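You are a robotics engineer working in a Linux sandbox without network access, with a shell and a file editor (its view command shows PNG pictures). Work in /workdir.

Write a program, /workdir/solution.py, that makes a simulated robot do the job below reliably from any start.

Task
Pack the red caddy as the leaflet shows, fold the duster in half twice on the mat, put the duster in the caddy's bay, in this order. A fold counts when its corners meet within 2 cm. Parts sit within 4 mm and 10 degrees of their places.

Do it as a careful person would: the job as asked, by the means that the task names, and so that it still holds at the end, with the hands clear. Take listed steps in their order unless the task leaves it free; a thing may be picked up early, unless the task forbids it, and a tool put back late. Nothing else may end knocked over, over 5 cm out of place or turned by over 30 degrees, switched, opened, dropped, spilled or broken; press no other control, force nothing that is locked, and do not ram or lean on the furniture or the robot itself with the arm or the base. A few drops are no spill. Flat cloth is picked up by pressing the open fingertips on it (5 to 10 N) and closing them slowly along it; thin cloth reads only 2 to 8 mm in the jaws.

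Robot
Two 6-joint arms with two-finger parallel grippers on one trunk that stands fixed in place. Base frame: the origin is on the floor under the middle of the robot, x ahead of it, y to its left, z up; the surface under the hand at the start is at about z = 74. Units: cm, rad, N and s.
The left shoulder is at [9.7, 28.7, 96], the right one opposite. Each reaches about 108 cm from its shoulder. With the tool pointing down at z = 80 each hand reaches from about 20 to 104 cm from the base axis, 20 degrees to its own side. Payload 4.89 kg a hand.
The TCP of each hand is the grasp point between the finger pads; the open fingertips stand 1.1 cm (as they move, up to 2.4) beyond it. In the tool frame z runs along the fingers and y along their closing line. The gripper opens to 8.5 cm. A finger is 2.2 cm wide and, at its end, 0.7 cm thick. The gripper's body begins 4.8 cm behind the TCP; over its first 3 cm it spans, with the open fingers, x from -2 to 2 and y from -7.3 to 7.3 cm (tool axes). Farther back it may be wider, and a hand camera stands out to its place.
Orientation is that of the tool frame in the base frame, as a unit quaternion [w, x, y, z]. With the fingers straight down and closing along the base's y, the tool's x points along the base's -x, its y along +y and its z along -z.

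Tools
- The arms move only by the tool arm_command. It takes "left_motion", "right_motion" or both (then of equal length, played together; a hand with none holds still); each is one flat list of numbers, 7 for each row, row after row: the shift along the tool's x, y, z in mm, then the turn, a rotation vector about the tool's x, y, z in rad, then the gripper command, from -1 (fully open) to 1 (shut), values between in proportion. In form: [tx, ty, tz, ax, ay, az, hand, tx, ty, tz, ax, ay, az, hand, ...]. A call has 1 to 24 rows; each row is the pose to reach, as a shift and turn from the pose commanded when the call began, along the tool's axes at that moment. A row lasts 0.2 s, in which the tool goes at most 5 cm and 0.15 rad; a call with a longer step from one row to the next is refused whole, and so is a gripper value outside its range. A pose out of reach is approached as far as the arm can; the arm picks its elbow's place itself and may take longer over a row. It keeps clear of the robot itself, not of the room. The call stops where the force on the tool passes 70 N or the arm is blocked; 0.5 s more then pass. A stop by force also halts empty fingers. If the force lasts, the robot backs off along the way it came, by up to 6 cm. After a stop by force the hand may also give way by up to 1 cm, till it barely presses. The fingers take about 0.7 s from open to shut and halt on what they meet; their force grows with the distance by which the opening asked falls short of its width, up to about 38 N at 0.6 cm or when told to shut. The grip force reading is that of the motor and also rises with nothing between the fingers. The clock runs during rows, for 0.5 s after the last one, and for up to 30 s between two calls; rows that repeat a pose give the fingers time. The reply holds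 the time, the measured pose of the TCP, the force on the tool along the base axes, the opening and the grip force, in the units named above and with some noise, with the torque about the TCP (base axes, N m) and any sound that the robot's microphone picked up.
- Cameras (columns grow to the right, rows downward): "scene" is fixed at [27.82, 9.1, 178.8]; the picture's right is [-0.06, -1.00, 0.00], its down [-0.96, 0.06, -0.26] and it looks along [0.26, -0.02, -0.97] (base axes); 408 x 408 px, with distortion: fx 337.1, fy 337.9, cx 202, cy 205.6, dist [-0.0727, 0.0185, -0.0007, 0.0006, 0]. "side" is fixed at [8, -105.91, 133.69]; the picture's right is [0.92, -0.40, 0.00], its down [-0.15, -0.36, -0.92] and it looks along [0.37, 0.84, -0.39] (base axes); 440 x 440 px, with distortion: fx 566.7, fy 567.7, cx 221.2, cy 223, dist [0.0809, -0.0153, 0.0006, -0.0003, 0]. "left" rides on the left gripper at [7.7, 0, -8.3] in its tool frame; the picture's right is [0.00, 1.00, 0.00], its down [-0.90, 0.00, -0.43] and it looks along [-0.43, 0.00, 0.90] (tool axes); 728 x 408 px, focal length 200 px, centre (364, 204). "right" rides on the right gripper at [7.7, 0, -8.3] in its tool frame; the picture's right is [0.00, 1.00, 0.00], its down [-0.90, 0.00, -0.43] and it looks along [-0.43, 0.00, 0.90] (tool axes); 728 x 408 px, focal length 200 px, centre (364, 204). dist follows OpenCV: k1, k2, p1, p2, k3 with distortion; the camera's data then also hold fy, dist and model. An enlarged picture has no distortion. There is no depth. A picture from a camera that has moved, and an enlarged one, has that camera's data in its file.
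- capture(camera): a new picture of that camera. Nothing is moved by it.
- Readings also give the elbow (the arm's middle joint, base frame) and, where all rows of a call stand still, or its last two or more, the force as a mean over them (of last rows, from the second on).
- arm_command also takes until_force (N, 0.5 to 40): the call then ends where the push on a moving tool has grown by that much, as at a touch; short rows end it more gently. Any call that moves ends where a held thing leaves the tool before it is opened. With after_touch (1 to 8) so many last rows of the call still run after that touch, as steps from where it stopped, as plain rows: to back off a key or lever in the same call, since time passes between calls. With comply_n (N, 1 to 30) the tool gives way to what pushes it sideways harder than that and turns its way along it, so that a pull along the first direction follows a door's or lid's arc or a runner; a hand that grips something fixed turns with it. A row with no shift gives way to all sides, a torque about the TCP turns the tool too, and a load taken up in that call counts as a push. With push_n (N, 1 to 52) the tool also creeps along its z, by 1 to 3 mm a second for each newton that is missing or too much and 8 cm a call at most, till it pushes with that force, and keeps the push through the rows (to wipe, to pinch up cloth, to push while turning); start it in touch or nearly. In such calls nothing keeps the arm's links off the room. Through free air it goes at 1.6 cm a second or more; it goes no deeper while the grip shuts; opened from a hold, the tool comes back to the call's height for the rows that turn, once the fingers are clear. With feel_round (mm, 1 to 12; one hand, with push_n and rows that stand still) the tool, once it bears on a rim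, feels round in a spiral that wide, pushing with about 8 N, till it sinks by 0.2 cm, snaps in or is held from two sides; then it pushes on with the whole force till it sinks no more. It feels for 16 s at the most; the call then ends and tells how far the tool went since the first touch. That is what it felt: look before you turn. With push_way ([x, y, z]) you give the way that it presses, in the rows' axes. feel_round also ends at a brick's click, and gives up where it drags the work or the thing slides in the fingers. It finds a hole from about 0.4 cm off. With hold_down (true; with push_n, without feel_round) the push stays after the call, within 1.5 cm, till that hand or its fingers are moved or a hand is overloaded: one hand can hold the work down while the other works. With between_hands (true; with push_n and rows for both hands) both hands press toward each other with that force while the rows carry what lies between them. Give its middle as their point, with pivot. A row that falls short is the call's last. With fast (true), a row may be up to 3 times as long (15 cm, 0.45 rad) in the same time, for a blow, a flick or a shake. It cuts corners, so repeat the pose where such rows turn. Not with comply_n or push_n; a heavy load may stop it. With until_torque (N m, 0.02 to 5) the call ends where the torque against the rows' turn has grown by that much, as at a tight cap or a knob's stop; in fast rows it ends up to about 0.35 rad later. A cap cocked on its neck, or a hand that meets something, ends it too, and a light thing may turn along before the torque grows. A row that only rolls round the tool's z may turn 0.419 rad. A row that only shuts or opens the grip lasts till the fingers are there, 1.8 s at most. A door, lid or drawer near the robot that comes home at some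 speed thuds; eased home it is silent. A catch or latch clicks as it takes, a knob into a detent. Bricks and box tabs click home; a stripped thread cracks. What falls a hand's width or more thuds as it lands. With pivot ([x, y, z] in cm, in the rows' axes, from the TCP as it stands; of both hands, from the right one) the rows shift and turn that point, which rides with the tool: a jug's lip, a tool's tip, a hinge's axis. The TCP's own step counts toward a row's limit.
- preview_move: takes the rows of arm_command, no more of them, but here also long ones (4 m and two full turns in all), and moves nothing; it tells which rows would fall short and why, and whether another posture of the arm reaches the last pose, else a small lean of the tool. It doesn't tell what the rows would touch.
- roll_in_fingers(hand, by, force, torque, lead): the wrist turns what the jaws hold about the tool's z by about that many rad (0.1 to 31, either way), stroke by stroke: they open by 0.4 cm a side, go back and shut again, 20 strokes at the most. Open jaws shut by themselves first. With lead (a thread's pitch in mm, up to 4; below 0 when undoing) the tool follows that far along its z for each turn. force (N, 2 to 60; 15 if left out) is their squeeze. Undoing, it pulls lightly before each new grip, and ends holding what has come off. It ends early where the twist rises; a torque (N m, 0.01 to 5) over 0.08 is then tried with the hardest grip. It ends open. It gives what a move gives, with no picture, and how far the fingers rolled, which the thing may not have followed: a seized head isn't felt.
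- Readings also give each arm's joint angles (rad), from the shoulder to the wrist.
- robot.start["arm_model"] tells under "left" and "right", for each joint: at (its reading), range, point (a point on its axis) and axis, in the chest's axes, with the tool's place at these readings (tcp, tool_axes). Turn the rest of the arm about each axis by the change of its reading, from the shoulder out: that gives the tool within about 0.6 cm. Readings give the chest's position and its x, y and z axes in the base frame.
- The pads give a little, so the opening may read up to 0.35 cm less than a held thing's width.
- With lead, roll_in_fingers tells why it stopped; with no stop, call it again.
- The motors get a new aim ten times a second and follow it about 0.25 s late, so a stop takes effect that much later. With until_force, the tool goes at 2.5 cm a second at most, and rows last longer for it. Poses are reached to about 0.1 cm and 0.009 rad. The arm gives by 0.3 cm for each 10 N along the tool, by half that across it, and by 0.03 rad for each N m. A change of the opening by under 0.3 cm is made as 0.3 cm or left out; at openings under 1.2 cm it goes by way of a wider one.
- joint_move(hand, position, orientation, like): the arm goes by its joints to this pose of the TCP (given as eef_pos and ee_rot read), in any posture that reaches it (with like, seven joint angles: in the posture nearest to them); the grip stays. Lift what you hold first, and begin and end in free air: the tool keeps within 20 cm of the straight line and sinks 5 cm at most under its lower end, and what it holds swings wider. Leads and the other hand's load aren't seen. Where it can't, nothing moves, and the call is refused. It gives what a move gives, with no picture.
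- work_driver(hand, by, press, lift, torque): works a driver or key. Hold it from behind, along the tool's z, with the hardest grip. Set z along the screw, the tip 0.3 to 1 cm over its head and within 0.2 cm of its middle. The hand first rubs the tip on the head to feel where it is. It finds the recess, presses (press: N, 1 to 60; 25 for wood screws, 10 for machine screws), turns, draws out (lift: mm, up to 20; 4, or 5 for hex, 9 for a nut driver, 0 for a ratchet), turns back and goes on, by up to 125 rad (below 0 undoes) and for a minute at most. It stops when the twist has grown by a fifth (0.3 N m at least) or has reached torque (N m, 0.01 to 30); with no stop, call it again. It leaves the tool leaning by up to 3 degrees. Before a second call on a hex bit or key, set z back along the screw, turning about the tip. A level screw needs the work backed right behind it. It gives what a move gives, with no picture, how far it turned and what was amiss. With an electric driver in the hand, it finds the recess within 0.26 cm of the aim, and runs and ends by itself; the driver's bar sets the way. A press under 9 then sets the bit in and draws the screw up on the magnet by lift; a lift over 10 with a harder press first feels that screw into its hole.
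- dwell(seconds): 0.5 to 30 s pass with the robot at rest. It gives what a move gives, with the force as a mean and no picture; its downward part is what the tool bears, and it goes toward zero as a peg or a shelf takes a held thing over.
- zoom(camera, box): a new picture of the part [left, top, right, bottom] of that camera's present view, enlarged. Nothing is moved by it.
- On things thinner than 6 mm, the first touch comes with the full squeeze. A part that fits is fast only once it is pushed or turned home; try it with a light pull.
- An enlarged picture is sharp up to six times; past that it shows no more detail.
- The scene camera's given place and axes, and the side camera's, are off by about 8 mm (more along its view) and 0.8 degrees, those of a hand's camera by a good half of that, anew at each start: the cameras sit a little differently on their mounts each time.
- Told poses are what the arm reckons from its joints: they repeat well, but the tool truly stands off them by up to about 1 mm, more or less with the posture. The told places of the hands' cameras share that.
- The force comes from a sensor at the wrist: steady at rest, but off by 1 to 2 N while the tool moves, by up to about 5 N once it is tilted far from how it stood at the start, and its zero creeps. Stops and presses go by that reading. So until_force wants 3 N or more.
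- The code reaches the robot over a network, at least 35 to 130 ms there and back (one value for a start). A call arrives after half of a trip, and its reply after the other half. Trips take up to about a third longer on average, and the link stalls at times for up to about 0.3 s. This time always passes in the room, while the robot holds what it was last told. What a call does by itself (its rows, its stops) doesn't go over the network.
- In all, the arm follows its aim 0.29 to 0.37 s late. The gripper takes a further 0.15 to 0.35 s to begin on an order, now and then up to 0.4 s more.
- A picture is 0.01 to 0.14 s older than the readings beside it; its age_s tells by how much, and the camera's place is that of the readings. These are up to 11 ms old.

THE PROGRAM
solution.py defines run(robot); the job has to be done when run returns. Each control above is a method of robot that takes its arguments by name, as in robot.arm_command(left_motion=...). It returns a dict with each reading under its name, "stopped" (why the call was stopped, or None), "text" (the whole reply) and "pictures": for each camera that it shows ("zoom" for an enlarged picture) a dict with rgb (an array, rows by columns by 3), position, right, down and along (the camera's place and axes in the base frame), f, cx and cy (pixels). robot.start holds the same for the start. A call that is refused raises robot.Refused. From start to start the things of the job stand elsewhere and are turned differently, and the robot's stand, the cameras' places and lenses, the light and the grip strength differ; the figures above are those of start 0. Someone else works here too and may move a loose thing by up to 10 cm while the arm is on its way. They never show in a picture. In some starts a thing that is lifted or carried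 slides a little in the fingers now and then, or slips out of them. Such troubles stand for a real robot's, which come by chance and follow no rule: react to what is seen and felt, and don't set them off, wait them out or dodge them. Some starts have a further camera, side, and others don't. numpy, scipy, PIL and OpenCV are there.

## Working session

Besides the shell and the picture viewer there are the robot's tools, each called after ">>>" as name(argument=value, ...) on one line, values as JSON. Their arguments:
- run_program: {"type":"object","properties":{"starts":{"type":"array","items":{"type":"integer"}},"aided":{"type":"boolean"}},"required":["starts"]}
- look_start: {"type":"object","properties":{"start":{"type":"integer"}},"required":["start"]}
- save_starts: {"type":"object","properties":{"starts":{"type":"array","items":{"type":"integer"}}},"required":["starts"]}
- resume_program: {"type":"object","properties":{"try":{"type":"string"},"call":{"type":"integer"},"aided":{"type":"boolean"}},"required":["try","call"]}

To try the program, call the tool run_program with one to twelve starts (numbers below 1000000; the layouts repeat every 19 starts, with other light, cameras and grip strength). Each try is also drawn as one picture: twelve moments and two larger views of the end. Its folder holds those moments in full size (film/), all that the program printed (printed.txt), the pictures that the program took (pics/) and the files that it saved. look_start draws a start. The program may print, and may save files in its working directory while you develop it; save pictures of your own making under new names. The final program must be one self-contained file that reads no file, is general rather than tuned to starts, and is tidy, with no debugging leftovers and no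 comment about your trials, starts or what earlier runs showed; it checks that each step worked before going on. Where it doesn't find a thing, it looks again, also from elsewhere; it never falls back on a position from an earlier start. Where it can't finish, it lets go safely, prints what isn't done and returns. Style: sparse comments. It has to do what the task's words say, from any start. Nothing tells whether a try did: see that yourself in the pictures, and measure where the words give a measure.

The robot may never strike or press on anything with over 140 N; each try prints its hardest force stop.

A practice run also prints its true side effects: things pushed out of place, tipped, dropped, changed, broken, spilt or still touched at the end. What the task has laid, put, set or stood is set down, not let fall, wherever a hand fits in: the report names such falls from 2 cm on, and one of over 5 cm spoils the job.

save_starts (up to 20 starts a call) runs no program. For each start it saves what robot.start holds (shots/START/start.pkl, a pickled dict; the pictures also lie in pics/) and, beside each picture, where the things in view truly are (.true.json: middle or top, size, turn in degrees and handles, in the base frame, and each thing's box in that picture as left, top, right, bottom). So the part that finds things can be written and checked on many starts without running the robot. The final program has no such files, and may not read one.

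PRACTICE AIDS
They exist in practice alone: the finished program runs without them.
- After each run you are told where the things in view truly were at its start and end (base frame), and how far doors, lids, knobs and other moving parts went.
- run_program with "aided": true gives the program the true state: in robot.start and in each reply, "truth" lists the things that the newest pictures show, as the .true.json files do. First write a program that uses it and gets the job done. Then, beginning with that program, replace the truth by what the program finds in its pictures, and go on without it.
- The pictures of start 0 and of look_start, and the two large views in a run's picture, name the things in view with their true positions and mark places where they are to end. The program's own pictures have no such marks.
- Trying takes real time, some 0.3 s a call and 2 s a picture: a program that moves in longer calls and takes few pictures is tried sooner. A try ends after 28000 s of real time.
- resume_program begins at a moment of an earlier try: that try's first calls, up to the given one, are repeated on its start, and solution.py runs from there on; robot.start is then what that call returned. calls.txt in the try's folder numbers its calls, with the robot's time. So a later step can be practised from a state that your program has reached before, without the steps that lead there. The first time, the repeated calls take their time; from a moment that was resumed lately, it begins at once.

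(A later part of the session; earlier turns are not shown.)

View /workdir/w/a.png

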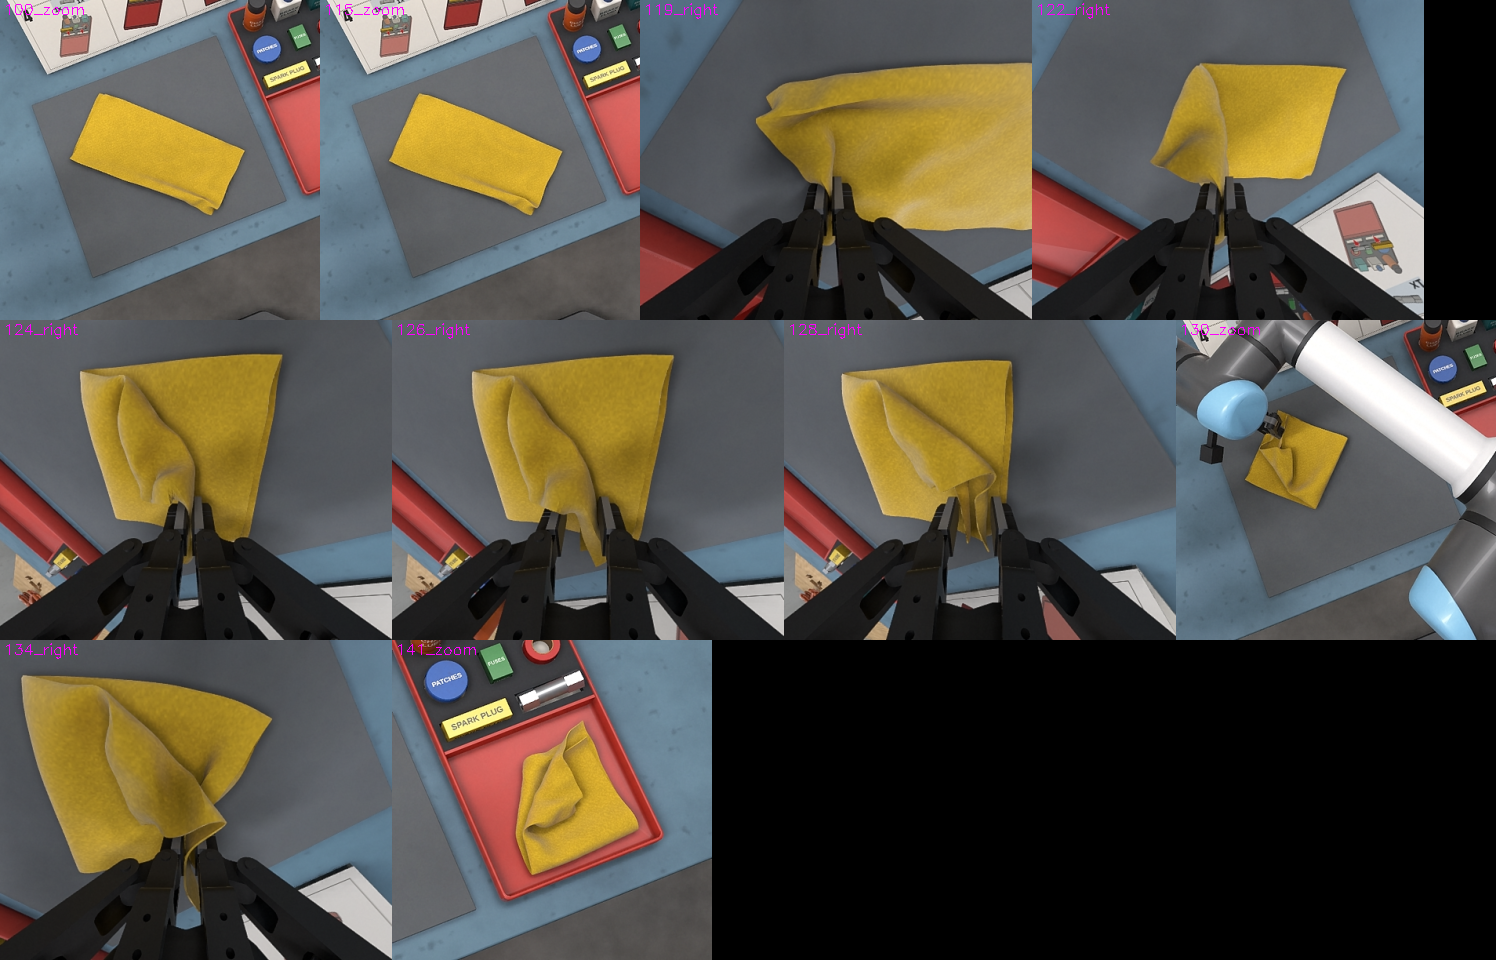

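```bash
cd /workdir && wc -l src/*.py && cat src/motion.py
```

```text
  275 src/cloth.py
   29 src/exp1.py
   27 src/exp10.py
   29 src/exp11.py
   51 src/exp2.py
   24 src/exp3.py
   38 src/exp4.py
   42 src/exp5.py
   27 src/exp6.py
   30 src/exp7.py
   61 src/exp8.py
   53 src/exp9.py
  100 src/explib.py
   32 src/explib2.py
   33 src/explib3.py
   20 src/explib4.py
  210 src/motion.py
  153 src/things.py
  109 src/view.py
 1343 total
import numpy as np
import cv2
from scipy.optimize import least_squares
from scipy.spatial.transform import Rotation

UP = np.array([0.0, 0.0, 1.0])
FULL_OPEN = 8.5
ARM_LENGTH, WRIST_OFFSET, WRIST_LINK, WRIST_TO_TCP = 81.7, 13.4, 10.0, 24.2


class Failed(Exception):
    pass


def unit(v):
    v = np.asarray(v, float)
    return v / max(np.linalg.norm(v), 1e-9)


def norm(v):
    return float(np.linalg.norm(v))


def at(xy, z):
    return np.array([xy[0], xy[1], z], float)


def heading(angle):
    return np.array([np.cos(angle), np.sin(angle), 0.0])


def bearing(v):
    return float(np.arctan2(v[1], v[0]))


def wrap(angle, period=2 * np.pi):
    return (angle + period / 2) % period - period / 2


def turn(rotvec):
    return Rotation.from_rotvec(rotvec).as_matrix()


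def rotvec(matrix):
    return Rotation.from_matrix(matrix).as_rotvec()


def tool_down(yaw, lean=0.0):
    """Tool axes with the fingers down; lean > 0 swings them away from the camera's side."""
    return turn(UP * yaw) @ turn([0, -lean, 0]) @ np.diag([-1.0, 1.0, -1.0])


def tip_length(opening):
    """How far the fingertips stand beyond the TCP."""
    return np.sqrt(5.715 ** 2 - (opening / 2 - 0.5) ** 2) - 3.28


class Arm:
    def __init__(self, rig, name):
        self.rig, self.name = rig, name
        self.width = FULL_OPEN
        self.side = 1 if name == 'left' else -1
        joints = np.array(rig.reply['arm_model'][name]['point'], float)
        self.shoulder = joints[0] + rig.reply['chest position']
        self.sync()

    def read(self, key):
        return np.array(self.rig.reply[f'{self.name}_{key}'], float)

    def measured(self):
        w, x, y, z = self.read('ee_rot')
        return self.read('eef_pos'), Rotation.from_quat([x, y, z, w]).as_matrix()

    def sync(self):
        self.pos, self.rot = self.measured()

    @property
    def opening(self):
        return float(self.read('opening'))

    def radial(self, pos):
        """Bearing of the arm's plane when the wrist is over pos."""
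        out = (pos - self.shoulder)[:2]
        return bearing(out) + self.side * np.arcsin(min(1, WRIST_OFFSET / norm(out)))

    def slack(self, pos, rot):
        """Reach to spare at this tool pose."""
        wrist = pos - WRIST_TO_TCP * rot[:, 2]
        across = heading(self.radial(wrist) + np.pi / 2)
        span = wrist - WRIST_LINK * unit(np.cross(rot[:, 2], across)) - self.shoulder
        return ARM_LENGTH - norm(span - across * (span @ across))

    def within_reach(self, pos, rot, spare=2.0):
        pos = np.array(pos, float)
        for _ in range(80):
            if self.slack(pos, rot) >= spare:
                break
            pos -= at(unit((pos - self.shoulder)[:2]), 0)
        return pos

    def roll(self, pos, rot):
        """Turn of the wrist's last joint from its middle."""
        wrist = pos - WRIST_TO_TCP * rot[:, 2]
        link = unit(np.cross(rot[:, 2], heading(self.radial(wrist) + np.pi / 2)))
        return float(np.arctan2(link @ rot[:, 1], -link @ rot[:, 0]))

    def leaning(self, tip, rot, spare=2.0):
        """The pose that holds the shut fingertips at `tip`, leaned outward as far as the reach asks."""
        axis = heading(self.radial(tip) - np.pi / 2)
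        for lean in np.arange(0, 1.2, 0.04):
            leaned = turn(axis * lean) @ rot
            pos = tip - leaned[:, 2] * tip_length(0)
            if self.slack(pos, leaned) >= spare:
                break
        return dict(pos=pos, rot=leaned)

    def hull(self, pos, rot):
        """Balls (x, y, z, radius) that cover the hand, its camera, the wrist and the forearm."""
        x, y, z = rot.T
        wrist = pos - WRIST_TO_TCP * z
        across = heading(self.radial(wrist) + np.pi / 2)
        knee = wrist - WRIST_LINK * unit(np.cross(z, across))
        cuff = knee + self.side * WRIST_OFFSET * across
        span = cuff - self.shoulder
        rise = np.sqrt(max(41 ** 2 - span @ span / 4, 0))
        elbow = self.shoulder + span * 0.52 + rise * unit(np.cross(span, across))
        rods = [(pos + 1.5 * z, pos - 4 * z, 2.0), (pos - 7 * z - 3.5 * y, pos - 7 * z + 3.5 * y, 2.7),
                (pos - 9 * z, wrist - 2 * z, 4.4), (pos + 7.7 * x - 9.5 * z, pos + 4 * x - 13 * z, 2.7),
                (wrist, knee, 4.5), (knee, cuff, 5.5), (cuff, elbow, 5.5)]
        return np.array([[*(a + (b - a) * t), radius] for a, b, radius in rods
                         for t in np.linspace(0, 1, int(norm(b - a) / radius) + 2)])

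    def rows(self, poses):
        out = []
        for pos, rot, width in poses:
            out += [*(10 * self.rot.T @ (pos - self.pos)), *rotvec(self.rot.T @ rot),
                    np.clip(1 - 2 * width / FULL_OPEN, -1, 1)]
        return [round(float(v), 5) for v in out]

    def line(self, pos=None, rot=None, width=None, step=4.5, count=None, start=None):
        p0, r0, w0 = start or (self.pos, self.rot, self.width)
        p1 = p0 if pos is None else np.asarray(pos, float)
        r1 = r0 if rot is None else rot
        w1 = w0 if width is None else width
        roll = 0.0
        if norm(rotvec(r0.T @ r1)) > 1.5:
            roll = self.roll(p1, r1) - self.roll(p0, r0)
        swing = rotvec(r0.T @ r1 @ turn(-UP * roll))
        count = max(count or 1, int(np.ceil(max(norm(p1 - p0) / step, (norm(swing) + abs(roll)) / 0.145))))
        return [(p0 + (p1 - p0) * t, r0 @ turn(swing * t) @ turn(UP * roll * t), w0 + (w1 - w0) * t)
                for t in np.arange(1, count + 1) / count]

    def play(self, poses, **options):
        return self.rig.play({self: poses}, **options)

    def path(self, *legs):
        poses = []
        for leg in legs:
            poses += self.line(**leg, start=poses[-1] if poses else None)
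        return poses

    def follow(self, *legs, **options):
        return self.play(self.path(*legs), **options)

    def move(self, pos=None, rot=None, width=None, step=4.5, count=None, hold=0, **options):
        poses = self.line(pos, rot, width, step, count)
        return self.play(poses + poses[-1:] * hold, **options)


class Rig:
    def __init__(self, robot):
        self.robot = robot
        self.reply = robot.start
        self.left, self.right = Arm(self, 'left'), Arm(self, 'right')

    def clearance(self, left, right):
        a, b = self.left.hull(*left[:2]), self.right.hull(*right[:2])
        return float((np.linalg.norm(a[:, None, :3] - b[:, :3], axis=2) - a[:, None, 3] - b[:, 3]).min())

    def in_step(self, legs):
        """Poses for several arms that pass each of their legs at the same time."""
        plans = {arm: [] for arm in legs}
        for stage in zip(*legs.values()):
            starts = [poses[-1] if poses else None for poses in plans.values()]
            count = max(len(arm.line(**leg, start=start)) for arm, leg, start in zip(legs, stage, starts))
            for arm, leg, start in zip(legs, stage, starts):
                plans[arm] += arm.line(**{**leg, 'count': count}, start=start)
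        return plans

    def together(self, legs, **options):
        return self.play(self.in_step(legs), **options)

    def play(self, plans, **options):
        length = max(map(len, plans.values()))
        plans = {arm: poses + poses[-1:] * (length - len(poses)) for arm, poses in plans.items()}
        for first in range(0, length, 24):
            chunk = {arm: poses[first:first + 24] for arm, poses in plans.items()}
            motions = {f'{arm.name}_motion': arm.rows(poses) for arm, poses in chunk.items()}
            self.reply = self.robot.arm_command(**motions, **options)
            stopped = self.reply['stopped']
            for arm, poses in chunk.items():
                arm.pos, arm.rot, arm.width = poses[-1]
                if norm(arm.read('eef_pos') - arm.pos) > 0.8 and norm(arm.read('contact_force')) < 10:
                    stopped = stopped or 'short of its aim'
            if stopped or 'push_n' in options:
                for arm in chunk:
                    arm.sync()
            if stopped:
                return stopped
        return None
```

```bash
cd /workdir && cat src/view.py src/things.py
```

```text
class View:
    """A picture with its camera; `fix` is a small turn and shift in the camera's own axes."""

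    def __init__(self, picture, fix=np.zeros(6)):
        self.picture, self.rgb = picture, picture['rgb']
        axes = np.array([picture['right'], picture['down'], picture['along']], float).T
        self.axes = axes @ turn(fix[:3])
        self.origin = np.array(picture['position'], float) + axes @ fix[3:]
        self.focal = np.array([picture['f'], picture.get('fy', picture['f'])])
        self.centre = np.array([picture['cx'], picture['cy']]) - 0.5
        self.dist = np.array(picture.get('dist', np.zeros(5)), float)
        self.size = np.array(self.rgb.shape[1::-1])

    def distort(self, p):
        k1, k2, p1, p2, k3 = self.dist
        x, y = p[..., 0], p[..., 1]
        r2 = np.minimum(x * x + y * y, 2.0)
        gain = 1 + r2 * (k1 + r2 * (k2 + r2 * k3))
        return np.stack([x * gain + 2 * p1 * x * y + p2 * (r2 + 2 * x * x),
                         y * gain + p1 * (r2 + 2 * y * y) + 2 * p2 * x * y], -1)

    def project(self, points):
        local = (np.asarray(points, float) - self.origin) @ self.axes
        p = local[..., :2] / np.maximum(local[..., 2:], 1e-3)
        return (self.distort(p) if self.dist.any() else p) * self.focal + self.centre

    def rays(self, pixels):
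        seen = p = (np.asarray(pixels, float) - self.centre) / self.focal
        for _ in range(5 if self.dist.any() else 0):
            p = p + seen - self.distort(p)
        return np.concatenate([p, np.ones_like(p[..., :1])], -1) @ self.axes.T

    def on_level(self, pixels, z):
        rays = self.rays(pixels)
        return self.origin + rays * ((z - self.origin[2]) / np.minimum(rays[..., 2:], -1e-3))


def crossings(field, where):
    """Sub-pixel places, within the mask `where`, at which the field passes through zero."""
    out = []
    for dx, dy in ((1, 0), (0, 1)):
        h, w = field.shape[0] - dy, field.shape[1] - dx
        a, b = field[:h, :w], field[dy:, dx:]
        ys, xs = np.nonzero((a * b < 0) & where[:h, :w])
        t = a[ys, xs] / (a[ys, xs] - b[ys, xs])
        out.append(np.c_[xs + t * dx, ys + t * dy])
    return np.vstack(out)


def outside(points, size):
    """Signed distance from a rectangle (two sizes) or a circle (one size) about the origin."""
    if len(size) == 1:
        return np.linalg.norm(points, axis=-1) - size[0] / 2
    q = np.abs(points) - np.array(size) / 2
    return np.linalg.norm(np.maximum(q, 0), axis=-1) + np.minimum(q.max(-1), 0)


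class Camera:
    def __init__(self, rig, name, arm=None):
        self.rig, self.name, self.arm = rig, name, arm
        self.first = rig.robot.start['pictures'].get(name) or rig.robot.capture(camera=name)['pictures'][name]
        self.fix = np.zeros(6)
        if arm:
            pos, rot = arm.measured()
            self.mount = {key: rot.T @ self.first[key] for key in ('right', 'down', 'along')}
            self.offset = rot.T @ (self.first['position'] - pos)

    def present(self):
        picture = dict(self.first)
        if self.arm:
            pos, rot = self.arm.measured()
            picture.update({key: rot @ axis for key, axis in self.mount.items()}, position=pos + rot @ self.offset)
        return View(picture, self.fix)

    def whole(self):
        return View(self.rig.robot.capture(camera=self.name)['pictures'][self.name], self.fix)

    def close_up(self, points):
        """An enlarged picture that holds these points."""
        view = self.present()
        pixels = np.clip(view.project(points), 0, view.size)
        low, high = pixels.min(0), pixels.max(0)
        share = max(((high - low) / view.size).max(), 1 / 6)
        if share > 0.9:
            return self.whole()
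        half = view.size * share / 2
        middle = np.clip((low + high) / 2, half, view.size - half)
        box = [int(round(v)) for v in (*(middle - half), *(middle + half))]
        return View(self.rig.robot.zoom(camera=self.name, box=box)['pictures']['zoom'], self.fix)


def place(pose, points):
    """From the flat frame (x, y, yaw) of a thing to the base frame."""
    points = np.array(points, float)
    c, s = np.cos(pose[2]), np.sin(pose[2])
    points[..., :2] = points[..., :2] @ np.array([[c, s], [-s, c]]) + pose[:2]
    return points


def local(pose, points):
    c, s = np.cos(pose[2]), np.sin(pose[2])
    return (np.asarray(points, float)[..., :2] - pose[:2]) @ np.array([[c, -s], [s, c]])


def block(centre, half, low, high):
    return np.array([[centre[0] + a * half[0], centre[1] + b * half[1], z]
                     for a in (-1, 1) for b in (-1, 1) for z in (low, high)], float)


# Heights over the table and places in the caddy's frame: x toward its far end, y to its left.
MAT_TOP, POCKET_FLOOR, FOAM_TOP, RIM_TOP, BAY_FLOOR = 0.5, 1.4, 2.35, 2.6, 0.3
MAT_SIZE, CADDY_SIZE, BAY_SIZE, BAY_PLACE = (33.0, 36.0), (36.0, 20.0), (18.0, 19.2), (-8.6, 0.0)
TABLE = 74.0


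class Part:
    def __init__(self, name, size, height, pocket, grip_height, closing):
        self.name, self.size, self.height, self.pocket = name, size, height, np.array(pocket)
        self.pocket_size = tuple(s + 0.22 for s in size)
        self.grip_height, self.closing = grip_height, closing
        self.width = size[0] if len(size) == 1 else size[closing]


PARTS = [
    Part('bulb carton', (3.6, 3.6), 5.6, (14.59, -6.22), 3.0, 1),
    Part('brake fluid bottle', (2.8, 4.4), 7.8, (14.55, 0.0), 3.4, 1),
    Part('chain lube can', (3.5,), 9.8, (14.51, 6.21), 5.0, 1),
    Part('tape roll', (4.2,), 1.9, (8.57, -6.26), 0.75, 1),
    Part('fuse carton', (4.0, 2.6), 2.2, (8.54, -0.25), 0.85, 1),
    Part('patch tin', (5.0,), 2.4, (8.51, 6.06), 0.9, 1),
    Part('box spanner', (2.3, 7.6), 2.0, (2.95, -4.9), 0.65, 0),
    Part('spark plug carton', (2.2, 8.0), 2.2, (2.9, 4.62), 0.85, 0),
]


def pocket_edges(view, caddy, parts):
    """Pixels on the outlines of the white pocket floors."""
    grey = view.rgb.min(2).astype(float)
    grid = np.stack(np.meshgrid(np.arange(view.size[0]), np.arange(view.size[1])), -1)
    flat = local(caddy, view.on_level(grid, TABLE + (POCKET_FLOOR + FOAM_TOP) / 2))
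    found = []
    for part in parts:
        away = outside(flat - part.pocket, part.pocket_size)
        core, near = away < -0.6, away < 0.9
        if core.sum() < 12:
            continue
        white, black = np.percentile(grey[core], 60), np.percentile(grey[near], 15)
        if white < black + 50:
            continue
        count, labels = cv2.connectedComponents((grey > 0.45 * (white + black)).astype(np.uint8))
        votes = np.bincount(labels[core], minlength=count)
        votes[0] = 0
        blob = cv2.dilate((labels == votes.argmax()).astype(np.uint8), np.ones((3, 3), np.uint8)) > 0
        pixels = crossings(grey - 0.45 * (white + black), blob & (away < 2.0))
        if len(pixels) > 12:
            found.append((part, pixels[::max(1, len(pixels) // 70)]))
    return found


def pocket_misfit(view, caddy, edges):
    return np.concatenate([
        np.maximum(*[outside(local(caddy, view.on_level(pixels, TABLE + z)) - part.pocket, part.pocket_size)
                     for z in (POCKET_FLOOR, FOAM_TOP)]) for part, pixels in edges])


FIX_SPREAD = np.array([0.01, 0.01, 0.01, 0.5, 0.5, 1.0])


def calibrate_on_pockets(pictures, caddy):
    state = np.r_[caddy, np.zeros(6)]
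    for scale in (0.3, 0.04):
        edges = [pocket_edges(View(p, state[3:]), state[:3], PARTS) for p in pictures]

        def misfit(x):
            return np.concatenate([pocket_misfit(View(p, x[3:]), x[:3], e) for p, e in zip(pictures, edges) if e]
                                  + [0.03 * x[3:] / FIX_SPREAD])
        result = least_squares(misfit, state, loss='soft_l1', f_scale=scale)
        state = result.x
    return state[:3], state[3:], np.percentile(np.abs(result.fun), 75)


def fit_caddy(view, caddy, parts):
    for scale in (0.3, 0.04):
        edges = pocket_edges(view, caddy, parts)
        if not edges:
            return None
        result = least_squares(lambda x: pocket_misfit(view, x, edges), caddy, loss='soft_l1', f_scale=scale)
        caddy = result.x
    return caddy, np.percentile(np.abs(result.fun), 75)


def sample(image, pixels):
    pixels = np.asarray(pixels, np.float32)
    flat = pixels.reshape(-1, pixels.shape[-2], 2)
    values = cv2.remap(image, flat[..., 0], flat[..., 1], cv2.INTER_LINEAR, borderMode=cv2.BORDER_REPLICATE)
    return values.reshape(pixels.shape[:-1] + image.shape[2:])


def in_picture(view, pixels, margin=2):
    return ((pixels > margin) & (pixels < view.size - 1 - margin)).all(-1)


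def blueness(rgb):
    rgb = rgb.astype(np.float32) + 8
    return (rgb[..., 2] - rgb[..., 0]) / (rgb[..., 2] + rgb[..., 0])


def mat_edges(view, mat, search):
    """Per side of the mat: its outward normal, the height of the edge seen, and pixels on that edge."""
    blue = cv2.GaussianBlur(blueness(view.rgb), (0, 0), 0.8)
    pitch = 0.45 * norm(view.origin - at(mat, TABLE)) / view.focal[0]
    steps = np.arange(-search - 17 * pitch, search + 17 * pitch, pitch)
    found = []
    for axis, sign in ((0, 1), (0, -1), (1, 1), (1, -1)):
        out = np.eye(2)[axis] * sign
        z = TABLE + (0 if local(mat, view.origin) @ out > MAT_SIZE[axis] / 2 else MAT_TOP)
        lines = np.zeros((40, len(steps), 3)) + [0, 0, z]
        lines[..., axis] = sign * (MAT_SIZE[axis] / 2 + steps)
        lines[..., 1 - axis] = np.linspace(-0.46, 0.46, 40)[:, None] * MAT_SIZE[1 - axis]
        pixels = view.project(place(mat, lines))
        profile = sample(blue, pixels)
        rise = np.where(in_picture(view, pixels[:, 8:]) & in_picture(view, pixels[:, :-8]) & (profile[:, :-8] > -0.08),
                        profile[:, 8:] - profile[:, :-8], 0)[:, 12:-12]
        points = []
        for row, k in enumerate(rise.argmax(1) + 16):
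            inner, outer = profile[row, k - 10:k - 5].mean(), profile[row, k + 6:k + 11].mean()
            if 0.06 < outer - inner < 0.3 and inner > -0.08 and rise[row].max() > 0.04:
                share = np.clip((outer - profile[row, k - 5:k + 6]) / (outer - inner), 0, 1).sum()
                points.append([np.interp(k - 5.5 + share, np.arange(len(steps)), pixels[row, :, i]) for i in (0, 1)])
        if len(points) > 5:
            found.append((out, z, np.array(points)))
    return found


def mat_misfit(view, mat, edges):
    return np.concatenate([local(mat, view.on_level(pixels, z)) @ out - np.abs(out) @ MAT_SIZE / 2
                           for out, z, pixels in edges])


def fit_mat(view, mat):
    for search in (3.0, 1.0, 0.4):
        edges = mat_edges(view, mat, search)
        if len(edges) < 3:
            return None
        mat = least_squares(lambda x: mat_misfit(view, x, edges), mat, loss='cauchy', f_scale=search / 6).x
    return mat


def calibrate_on_mat(pictures, mat):
    fix = np.zeros(6)
    for search in (3.5, 1.2, 0.4):
        edges = [mat_edges(View(p, fix), mat, search) for p in pictures]
        if sum(map(len, edges)) < 3:
            return None

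        def misfit(x):
            return np.concatenate([mat_misfit(View(p, x), mat, e) for p, e in zip(pictures, edges) if e]
                                  + [0.07 * x / FIX_SPREAD])
        fix = least_squares(misfit, fix, loss='cauchy', f_scale=search / 4).x
    return fix
```

```bash
cd /workdir && cat src/cloth.py; grep -n PARK runs/018_start7/log.txt
```

```text
DUSTER_SIDE = 27.6


def yellow(rgb):
    hsv = cv2.cvtColor(cv2.GaussianBlur(rgb, (0, 0), 0.8), cv2.COLOR_RGB2HSV)
    return ((hsv[..., 0] > 16) & (hsv[..., 0] < 38) & (hsv[..., 1] > 70)).astype(np.uint8)


class Outline:
    """The duster's silhouette, counter-clockwise in even steps."""
    STEP = 0.25

    def __init__(self, points):
        area = cv2.contourArea(points.astype(np.float32), oriented=True)
        points = gaussian_filter1d(points if area > 0 else points[::-1], 1.0, axis=0, mode='wrap')
        closed = np.vstack([points, points[:1]])
        run = np.r_[0, np.linalg.norm(np.diff(closed, axis=0), axis=1).cumsum()]
        steps = np.arange(0, run[-1], self.STEP)
        self.points = np.stack([np.interp(steps, run, closed[:, i]) for i in (0, 1)], 1)
        moments = cv2.moments(self.points.astype(np.float32))
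        self.area, self.centre = abs(area), np.array([moments['m10'], moments['m01']]) / moments['m00']

    def point(self, k, onward=0.0):
        return self.points[(k + np.round(np.divide(onward, self.STEP)).astype(int)) % len(self.points)]

    def corner(self, k, span=4.0):
        """Inner angle and inward bisector at point k."""
        ahead, behind = self.point(k, span) - self.point(k, 0.5), self.point(k, -span) - self.point(k, -0.5)
        first = np.arctan2(ahead[..., 1], ahead[..., 0])
        angle = (np.arctan2(behind[..., 1], behind[..., 0]) - first) % (2 * np.pi)
        return angle, first + angle / 2

    def tips(self, bluntest=2.6):
        index = np.arange(len(self.points))
        bulge = np.linalg.norm(self.points - (self.point(index, 2.0) + self.point(index, -2.0)) / 2, axis=1)
        bulge[self.corner(index, 2.0)[0] > np.pi] = 0
        peaks = index[(bulge == maximum_filter1d(bulge, 21, mode='wrap')) & (bulge > 0)]
        return [k for k in peaks if self.corner(k)[0] < bluntest]

    def straight(self, k, way, tolerance=0.8):
        """How far the outline runs straight on from point k."""
        for length in np.arange(3, 45, 0.5):
            run = self.point(k, way * np.arange(1, length, 0.5)) - self.point(k, way * 1.0)
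            chord = unit(run[-1])
            if np.abs(run @ [-chord[1], chord[0]]).max() > tolerance:
                break
        return length - 1

    def sides(self, yaw):
        """Corners of the quadrangle that fits the straight parts: far left, near left, near right, far right."""
        centre, _, angle = cv2.minAreaRect(self.points.astype(np.float32))
        pose = np.array([*centre, yaw + wrap(np.radians(angle) - yaw, np.pi / 2)])
        flat = local(pose, self.points)
        half, lines = np.abs(flat).max(0), []
        for axis, sign in ((0, 1), (1, 1), (0, -1), (1, -1)):
            on = flat[(sign * flat[:, axis] > 0.3 * half[axis]) & (np.abs(flat[:, 1 - axis]) < 0.7 * half[1 - axis])]
            slope, offset = theilslopes(on[:, axis], on[:, 1 - axis], method='joint')[:2]
            lines.append([*np.roll([1, -slope], axis), offset])
        pairs = np.stack([lines, np.roll(lines, -1, 0)], 1)
        return place(pose, np.linalg.solve(pairs[..., :2], pairs[..., 2:])[..., 0])

    def leaves(self, origin, way):
        """Where a ray from inside leaves the silhouette."""
        offset = self.points - origin
        near = np.abs(offset @ [-way[1], way[0]]) < 0.8
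        return origin + way * np.median((offset[near] @ way)[offset[near] @ way > 0])


class Spot:
    """A tip of the duster, with the bearing from it into the cloth."""

    def __init__(self, point, inward, ways=None):
        self.point, self.inward, self.ways = np.array(point, float), float(inward), ways


# Ways to pinch a tip: turn of the closing line from the tip's bisector, opening, and how far inside.
ALONG, ACROSS, WIDE = (0.0, 3.2, 1.1), (np.pi / 2, 3.4, 1.1), (0.0, 5.5, 2.2)
INSIDE, RIDGE = (0.0, 5.0, 4.2), (np.pi / 2, 5.5, 1.3)


class Duster:
    def __init__(self, job):
        self.job, self.rig = job, job.rig
        self.arms = self.rig.left, self.rig.right

    def park(self):
        legs = {}
        for arm in self.arms:
            spot = place(self.job.mat, [-8, arm.side * 38, 99])
            level = tool_down(bearing(arm.rot[:, 1]) - np.pi / 2)
            high = at(arm.pos, max(arm.pos[2], 90))
            legs[arm] = [dict(pos=high), dict(pos=high + (spot - high) * [0.2, 0.6, 0.6]), dict(pos=spot, rot=level)]
        if self.rig.together(legs):  #DBG
            log('PARK', self.rig.reply['text'][:400])  #DBG

    def outline(self, view, height=0.7):
        blobs = cv2.findContours(yellow(view.rgb), cv2.RETR_EXTERNAL, cv2.CHAIN_APPROX_NONE)[0]
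        return Outline(view.on_level(max(blobs, key=cv2.contourArea)[:, 0], TABLE + height)[:, :2])

    def look(self):
        self.park()
        return self.outline(self.job.scene.close_up(place(self.job.mat, block((0, 0), (22, 22), TABLE, TABLE))))

    def tip(self, arm):
        return arm.pos + arm.rot[:, 2] * tip_length(0)

    def pinch_rot(self, arm, point, closing, away=None, swing=0.0):
        """Tool axes that close along this bearing, with the camera toward `away` if the wrist allows."""
        def cost(rot):
            roll = arm.roll(at(point, 77), rot)
            toward = 0 if away is None else rot[:2, 0] @ unit(away)
            return 10 * max(0, abs(roll) - 2.7, abs(roll - swing) - 2.6) + 0.2 * abs(roll) - toward
        return min((tool_down(closing + side * np.pi / 2) for side in (1, -1)), key=cost)

    def pinch(self, arm, spot, away=None, swing=0.0, lean=0.0, lift=2.5):
        for angle, width, inset in spot.ways or (ALONG, ACROSS, WIDE):
            point = spot.point + inset * heading(spot.inward)[:2]
            rot = self.pinch_rot(arm, point, spot.inward + angle, away, swing)
            if lean:
                rot = turn(np.cross(UP, at(unit(away), 0)) * lean) @ rot
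            level = TABLE + MAT_TOP * (outside(local(self.job.mat, point), MAT_SIZE) < 1)
            base = at(point, level + 1.1 * abs(rot[2, 0])) - rot[:, 2] * tip_length(width)
            near = norm(self.tip(arm)[:2] - point) < 4
            arm.follow(dict(pos=base + UP * (3.5 if near else 9), rot=rot, width=width), dict(pos=base + 1.4 * UP, step=3))
            arm.move(base - 0.7 * UP, step=0.3, until_force=3)
            zt = arm.pos[2] - base[2]  #DBG
            pressed = arm.pos - 0.3 * UP
            arm.follow(dict(pos=pressed), dict(pos=pressed - rot[:, 2] * (tip_length(0) - tip_length(width)), width=0, count=2))
            f = arm.read('contact_force')[2]  #DBG
            arm.move(arm.pos + lift * UP, step=1.3)
            log(f'   pinch {arm.name} way {angle:.1f} {width} {inset} zt {zt:.2f} F {f:.0f} w {arm.opening} {self.job.rel(arm)} t {self.rig.reply["clock"]}')  #DBG
            if arm.opening > 0.125:
                return True
        return False

    def release(self, arms, width=3.0):
        self.rig.together({arm: [dict(width=width), dict(pos=arm.pos + 6 * UP, step=2)] for arm in arms})

    def pinch_two(self, spots):
        mat = self.job.mat

        def cost(order):
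            facing = bearing(order[0].point - order[1].point) - np.pi / 2
            poses = [(at(s.point, 77), tool_down(facing - arm.side * np.pi / 2)) for arm, s in zip(self.arms, order)]
            return (abs(wrap(facing - mat[2])) + 0.2 * max(0, 4 - self.rig.clearance(*poses))
                    + sum(max(0, 1 - arm.slack(*pose)) for arm, pose in zip(self.arms, poses)))

        order = min((spots, spots[::-1]), key=cost)
        apart = order[0].point - order[1].point
        swing = wrap(mat[2] - bearing(apart) + np.pi / 2)
        first, second = sorted(self.arms, key=lambda arm: spots.index(order[self.arms.index(arm)]))
        if not self.pinch(first, spots[0], away=first.side * apart, swing=swing):
            return None
        upright = {first: first.rot}
        lean = np.clip((26 - norm(apart)) / 20, 0, 0.75)
        if lean > 0.05:
            rot = turn(np.cross(UP, at(first.side * unit(apart), 0)) * lean) @ first.rot
            first.move(self.tip(first) - rot[:, 2] * tip_length(0), rot)
        if not self.pinch(second, spots[1], away=second.side * apart, swing=swing):
            first.move(first.pos - 1.8 * UP, step=1)
            return self.release([first])
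        upright[second] = second.rot
        return upright

    def lay_by_two(self, spots, centre, length=DUSTER_SIDE, flip=False, back=0.0):
        mat = self.job.mat
        upright = self.pinch_two(spots)
        if not upright:
            return
        left, right = (self.tip(arm)[:2] for arm in self.arms)
        middle, gap, facing = (left + right) / 2, norm(left - right), bearing(left - right) - np.pi / 2
        way = -1 if ((centre - middle) @ heading(facing)[:2] > 0) != flip else 1
        swing = wrap(mat[2] - facing)
        top = length + 2

        def stage(xy, height, gap, share=1.0, tilt=0.0, **pace):
            side = heading(facing + swing * share + np.pi / 2) * gap / 2
            return {arm: dict(**arm.leaning(at(xy, TABLE + MAT_TOP + height) + arm.side * side,
                                            turn(unit(side) * way * tilt) @ turn(UP * swing * share) @ upright[arm]), **pace) for arm in self.arms}

        def go(stages, **options):
            return self.rig.together({arm: [s[arm] for s in stages] for arm in self.arms}, **options)

        def along(s):
            return place(mat, [way * s, 0])

        gap = max(gap, 21)
        lifted = middle + 0.7 * (centre - middle)
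        stages = [stage(lifted, 0.7 * top, gap, 0, step=3), stage(lifted, top, gap, 0, step=3)]
        stages += [stage(lifted + (along(-17) - lifted) * t, top, gap, t) for t in np.linspace(0, 1, 2 + int(abs(swing) / 0.3))[1:]]
        go(stages + stages[-1:] * 2)
        self.job.show('   hang')  #DBG
        go([stage(along(-17), top, 37, step=0.4)], until_force=3)
        gap = norm(self.tip(self.arms[0]) - self.tip(self.arms[1]))
        self.job.show(f'   taut {gap:.1f} {[a.read("contact_force").tolist() for a in self.arms]} {[a.opening for a in self.arms]}')  #DBG
        diagonal = gap > 30
        gap = 32 if diagonal else gap - 0.8
        go([stage(along(-17), top, gap)])
        go([stage(along(-17 + s), top + 2, gap, step=14) for s in (-4, -4, 6, 6, -4, -4, 6, 6, 0, 0, 0, 0, 0)], fast=True)
        self.job.show('   shaken')  #DBG
        go([stage(along(s), h, gap, step=step, tilt=t) for s, h, step, t in
            (((-12, 17, 3, 0), (4, 5, 3, 0), (9, 2.5, 2, 0), (8.5, 0.7, 1, 0)) if diagonal else
             ((-14, top - 4, 2.5, 0), (7, 7, 3, -back / 2), (12.5, 2.5, 2, -back), (12 - 2 * back, 0.7 + back, 1, -back)))])
        self.job.show(f'   down way {way} {[(a.name, self.tip(a).round(1).tolist(), self.job.rel(a)) for a in self.arms]}')  #DBG
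        self.release(self.arms)
        self.job.show('   let go')  #DBG
        self.way = way

    def lay_by_one(self, spot, centre):
        mat = self.job.mat
        arm = self.rig.left if local(mat, spot.point)[1] > -5 else self.rig.right
        spot.ways = WIDE, ACROSS
        if not self.pinch(arm, spot):
            return
        start, end = place(mat, [10, arm.side * 24]), place(mat, [-9, -arm.side * 13])
        way, rot = unit(end - start), arm.rot
        legs = [dict(**arm.leaning(at(centre, 92), rot), step=3)]
        legs += [dict(**arm.leaning(at(xy, TABLE + MAT_TOP + h), rot), step=step, count=count) for xy, h, step, count in
                 ((start, 39, 4, 1), (start, 39, 4, 3), (start + 7 * way, 32, 2.5, 1), (end - 8 * way, 7, 3, 1), (end + way, 3, 2, 1), (end, 0.8, 1, 1))]
        arm.follow(*legs)
        self.release([arm])

    def aim(self, arm, edge, inward, across, inset, lean=0.0, swing=0.0, width=5.6):
        """Pose of the open fingers at a point of the duster's edge, closing along that edge or across it."""
        out = -heading(inward)
        rot = self.pinch_rot(arm, edge, inward + (0 if across else np.pi / 2), out[:2], swing)
        rot = turn(np.cross(UP, out) * lean) @ rot
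        reach = inset if across else inset + 1.1 * np.cos(lean)
        tip = at(edge, TABLE + MAT_TOP + 1.1 * abs(rot[2, 0])) - out * reach
        return dict(pos=tip - rot[:, 2] * tip_length(width), rot=rot, width=width)

    def touch(self, aims, high=8.0):
        self.rig.together({arm: [{**aim, 'pos': aim['pos'] + high * UP}, dict(pos=aim['pos'] + 1.6 * UP, step=3)]
                           for arm, aim in aims.items()})
        for arm, aim in aims.items():
            arm.move(aim['pos'] - 0.7 * UP, step=0.3, until_force=3)
            log(f'   touch {arm.name} zt {arm.pos[2] - aim["pos"][2]:.2f}')  #DBG

    def gather(self, shifts, press=0.3, count=4):
        legs = {}
        for arm, shift in shifts.items():
            pressed = arm.pos - press * UP
            shut = pressed - arm.rot[:, 2] * (tip_length(0) - tip_length(arm.width)) + shift
            legs[arm] = [dict(pos=pressed), dict(pos=shut, width=0, count=count)]
        self.rig.together(legs)
        log('   gather', [(a.name, a.opening, a.read('contact_force')[2]) for a in shifts], self.rig.reply['clock'])  #DBG

    def lay_doubled(self, arms, goal, way, level, swing=0.0, drop=11.5, run=5.0, tilt=0.7, shake=0.0):
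        """Lifts the held ridge until both halves hang, and draws them out flat behind it; the middle ends at goal."""
        tips = {arm: self.tip(arm)[:2] for arm in arms}
        middle, rots = np.mean(list(tips.values()), axis=0), {arm: arm.rot for arm in arms}
        over = np.cross(UP, at(way, 0))

        def stage(xy, height, share=1.0, tilted=0.0, step=1.5):
            spin = turn(UP * swing * share)
            return {arm: dict(**arm.leaning(at(xy, level + height) + spin @ at(tips[arm] - middle, 0),
                                            turn(over * tilted * tilt) @ spin @ rots[arm], 1.0), step=step) for arm in arms}

        def go(stages, **options):
            self.rig.together({arm: [s[arm] for s in stages] for arm in arms}, **options)

        end = goal + (drop / 2 - 1) * way
        start = end - (drop + run) * way
        go([stage(middle, drop + 5, 0)] + [stage(middle + (start - middle) * t, drop + 5, t, step=2.5) for t in (0.5, 1, 1, 1)])
        self.job.show('   lifted')  #DBG
        if shake:
            go([stage(start + s * shake * way, drop + 5 + h, step=14) for s, h in
                ((-1, 3), (1, 0), (-1, 3), (1, 0), (-1, 3), (1, 0), (0, 6), (0, 6), (0, 0), (0, 0), (0, 6), (0, 6), (0, 0), (0, 0), (0, 0), (0, 0))], fast=True)
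            self.job.show('   shaken')  #DBG
        go([stage(start, drop + 1.5), stage((start + end) / 2, drop / 2 + 1.2, tilted=0.4), stage(end, 1.6, tilted=1)])
        self.job.show(f'   laid {[a.opening for a in arms]}')  #DBG
        self.rig.together({arm: [dict(width=2.4), dict(pos=arm.pos - 4 * arm.rot[:, 2], step=1.5),
                                 dict(pos=arm.pos - 4 * arm.rot[:, 2] + 5 * UP)] for arm in arms})
6:PARK clock: 274.8
```

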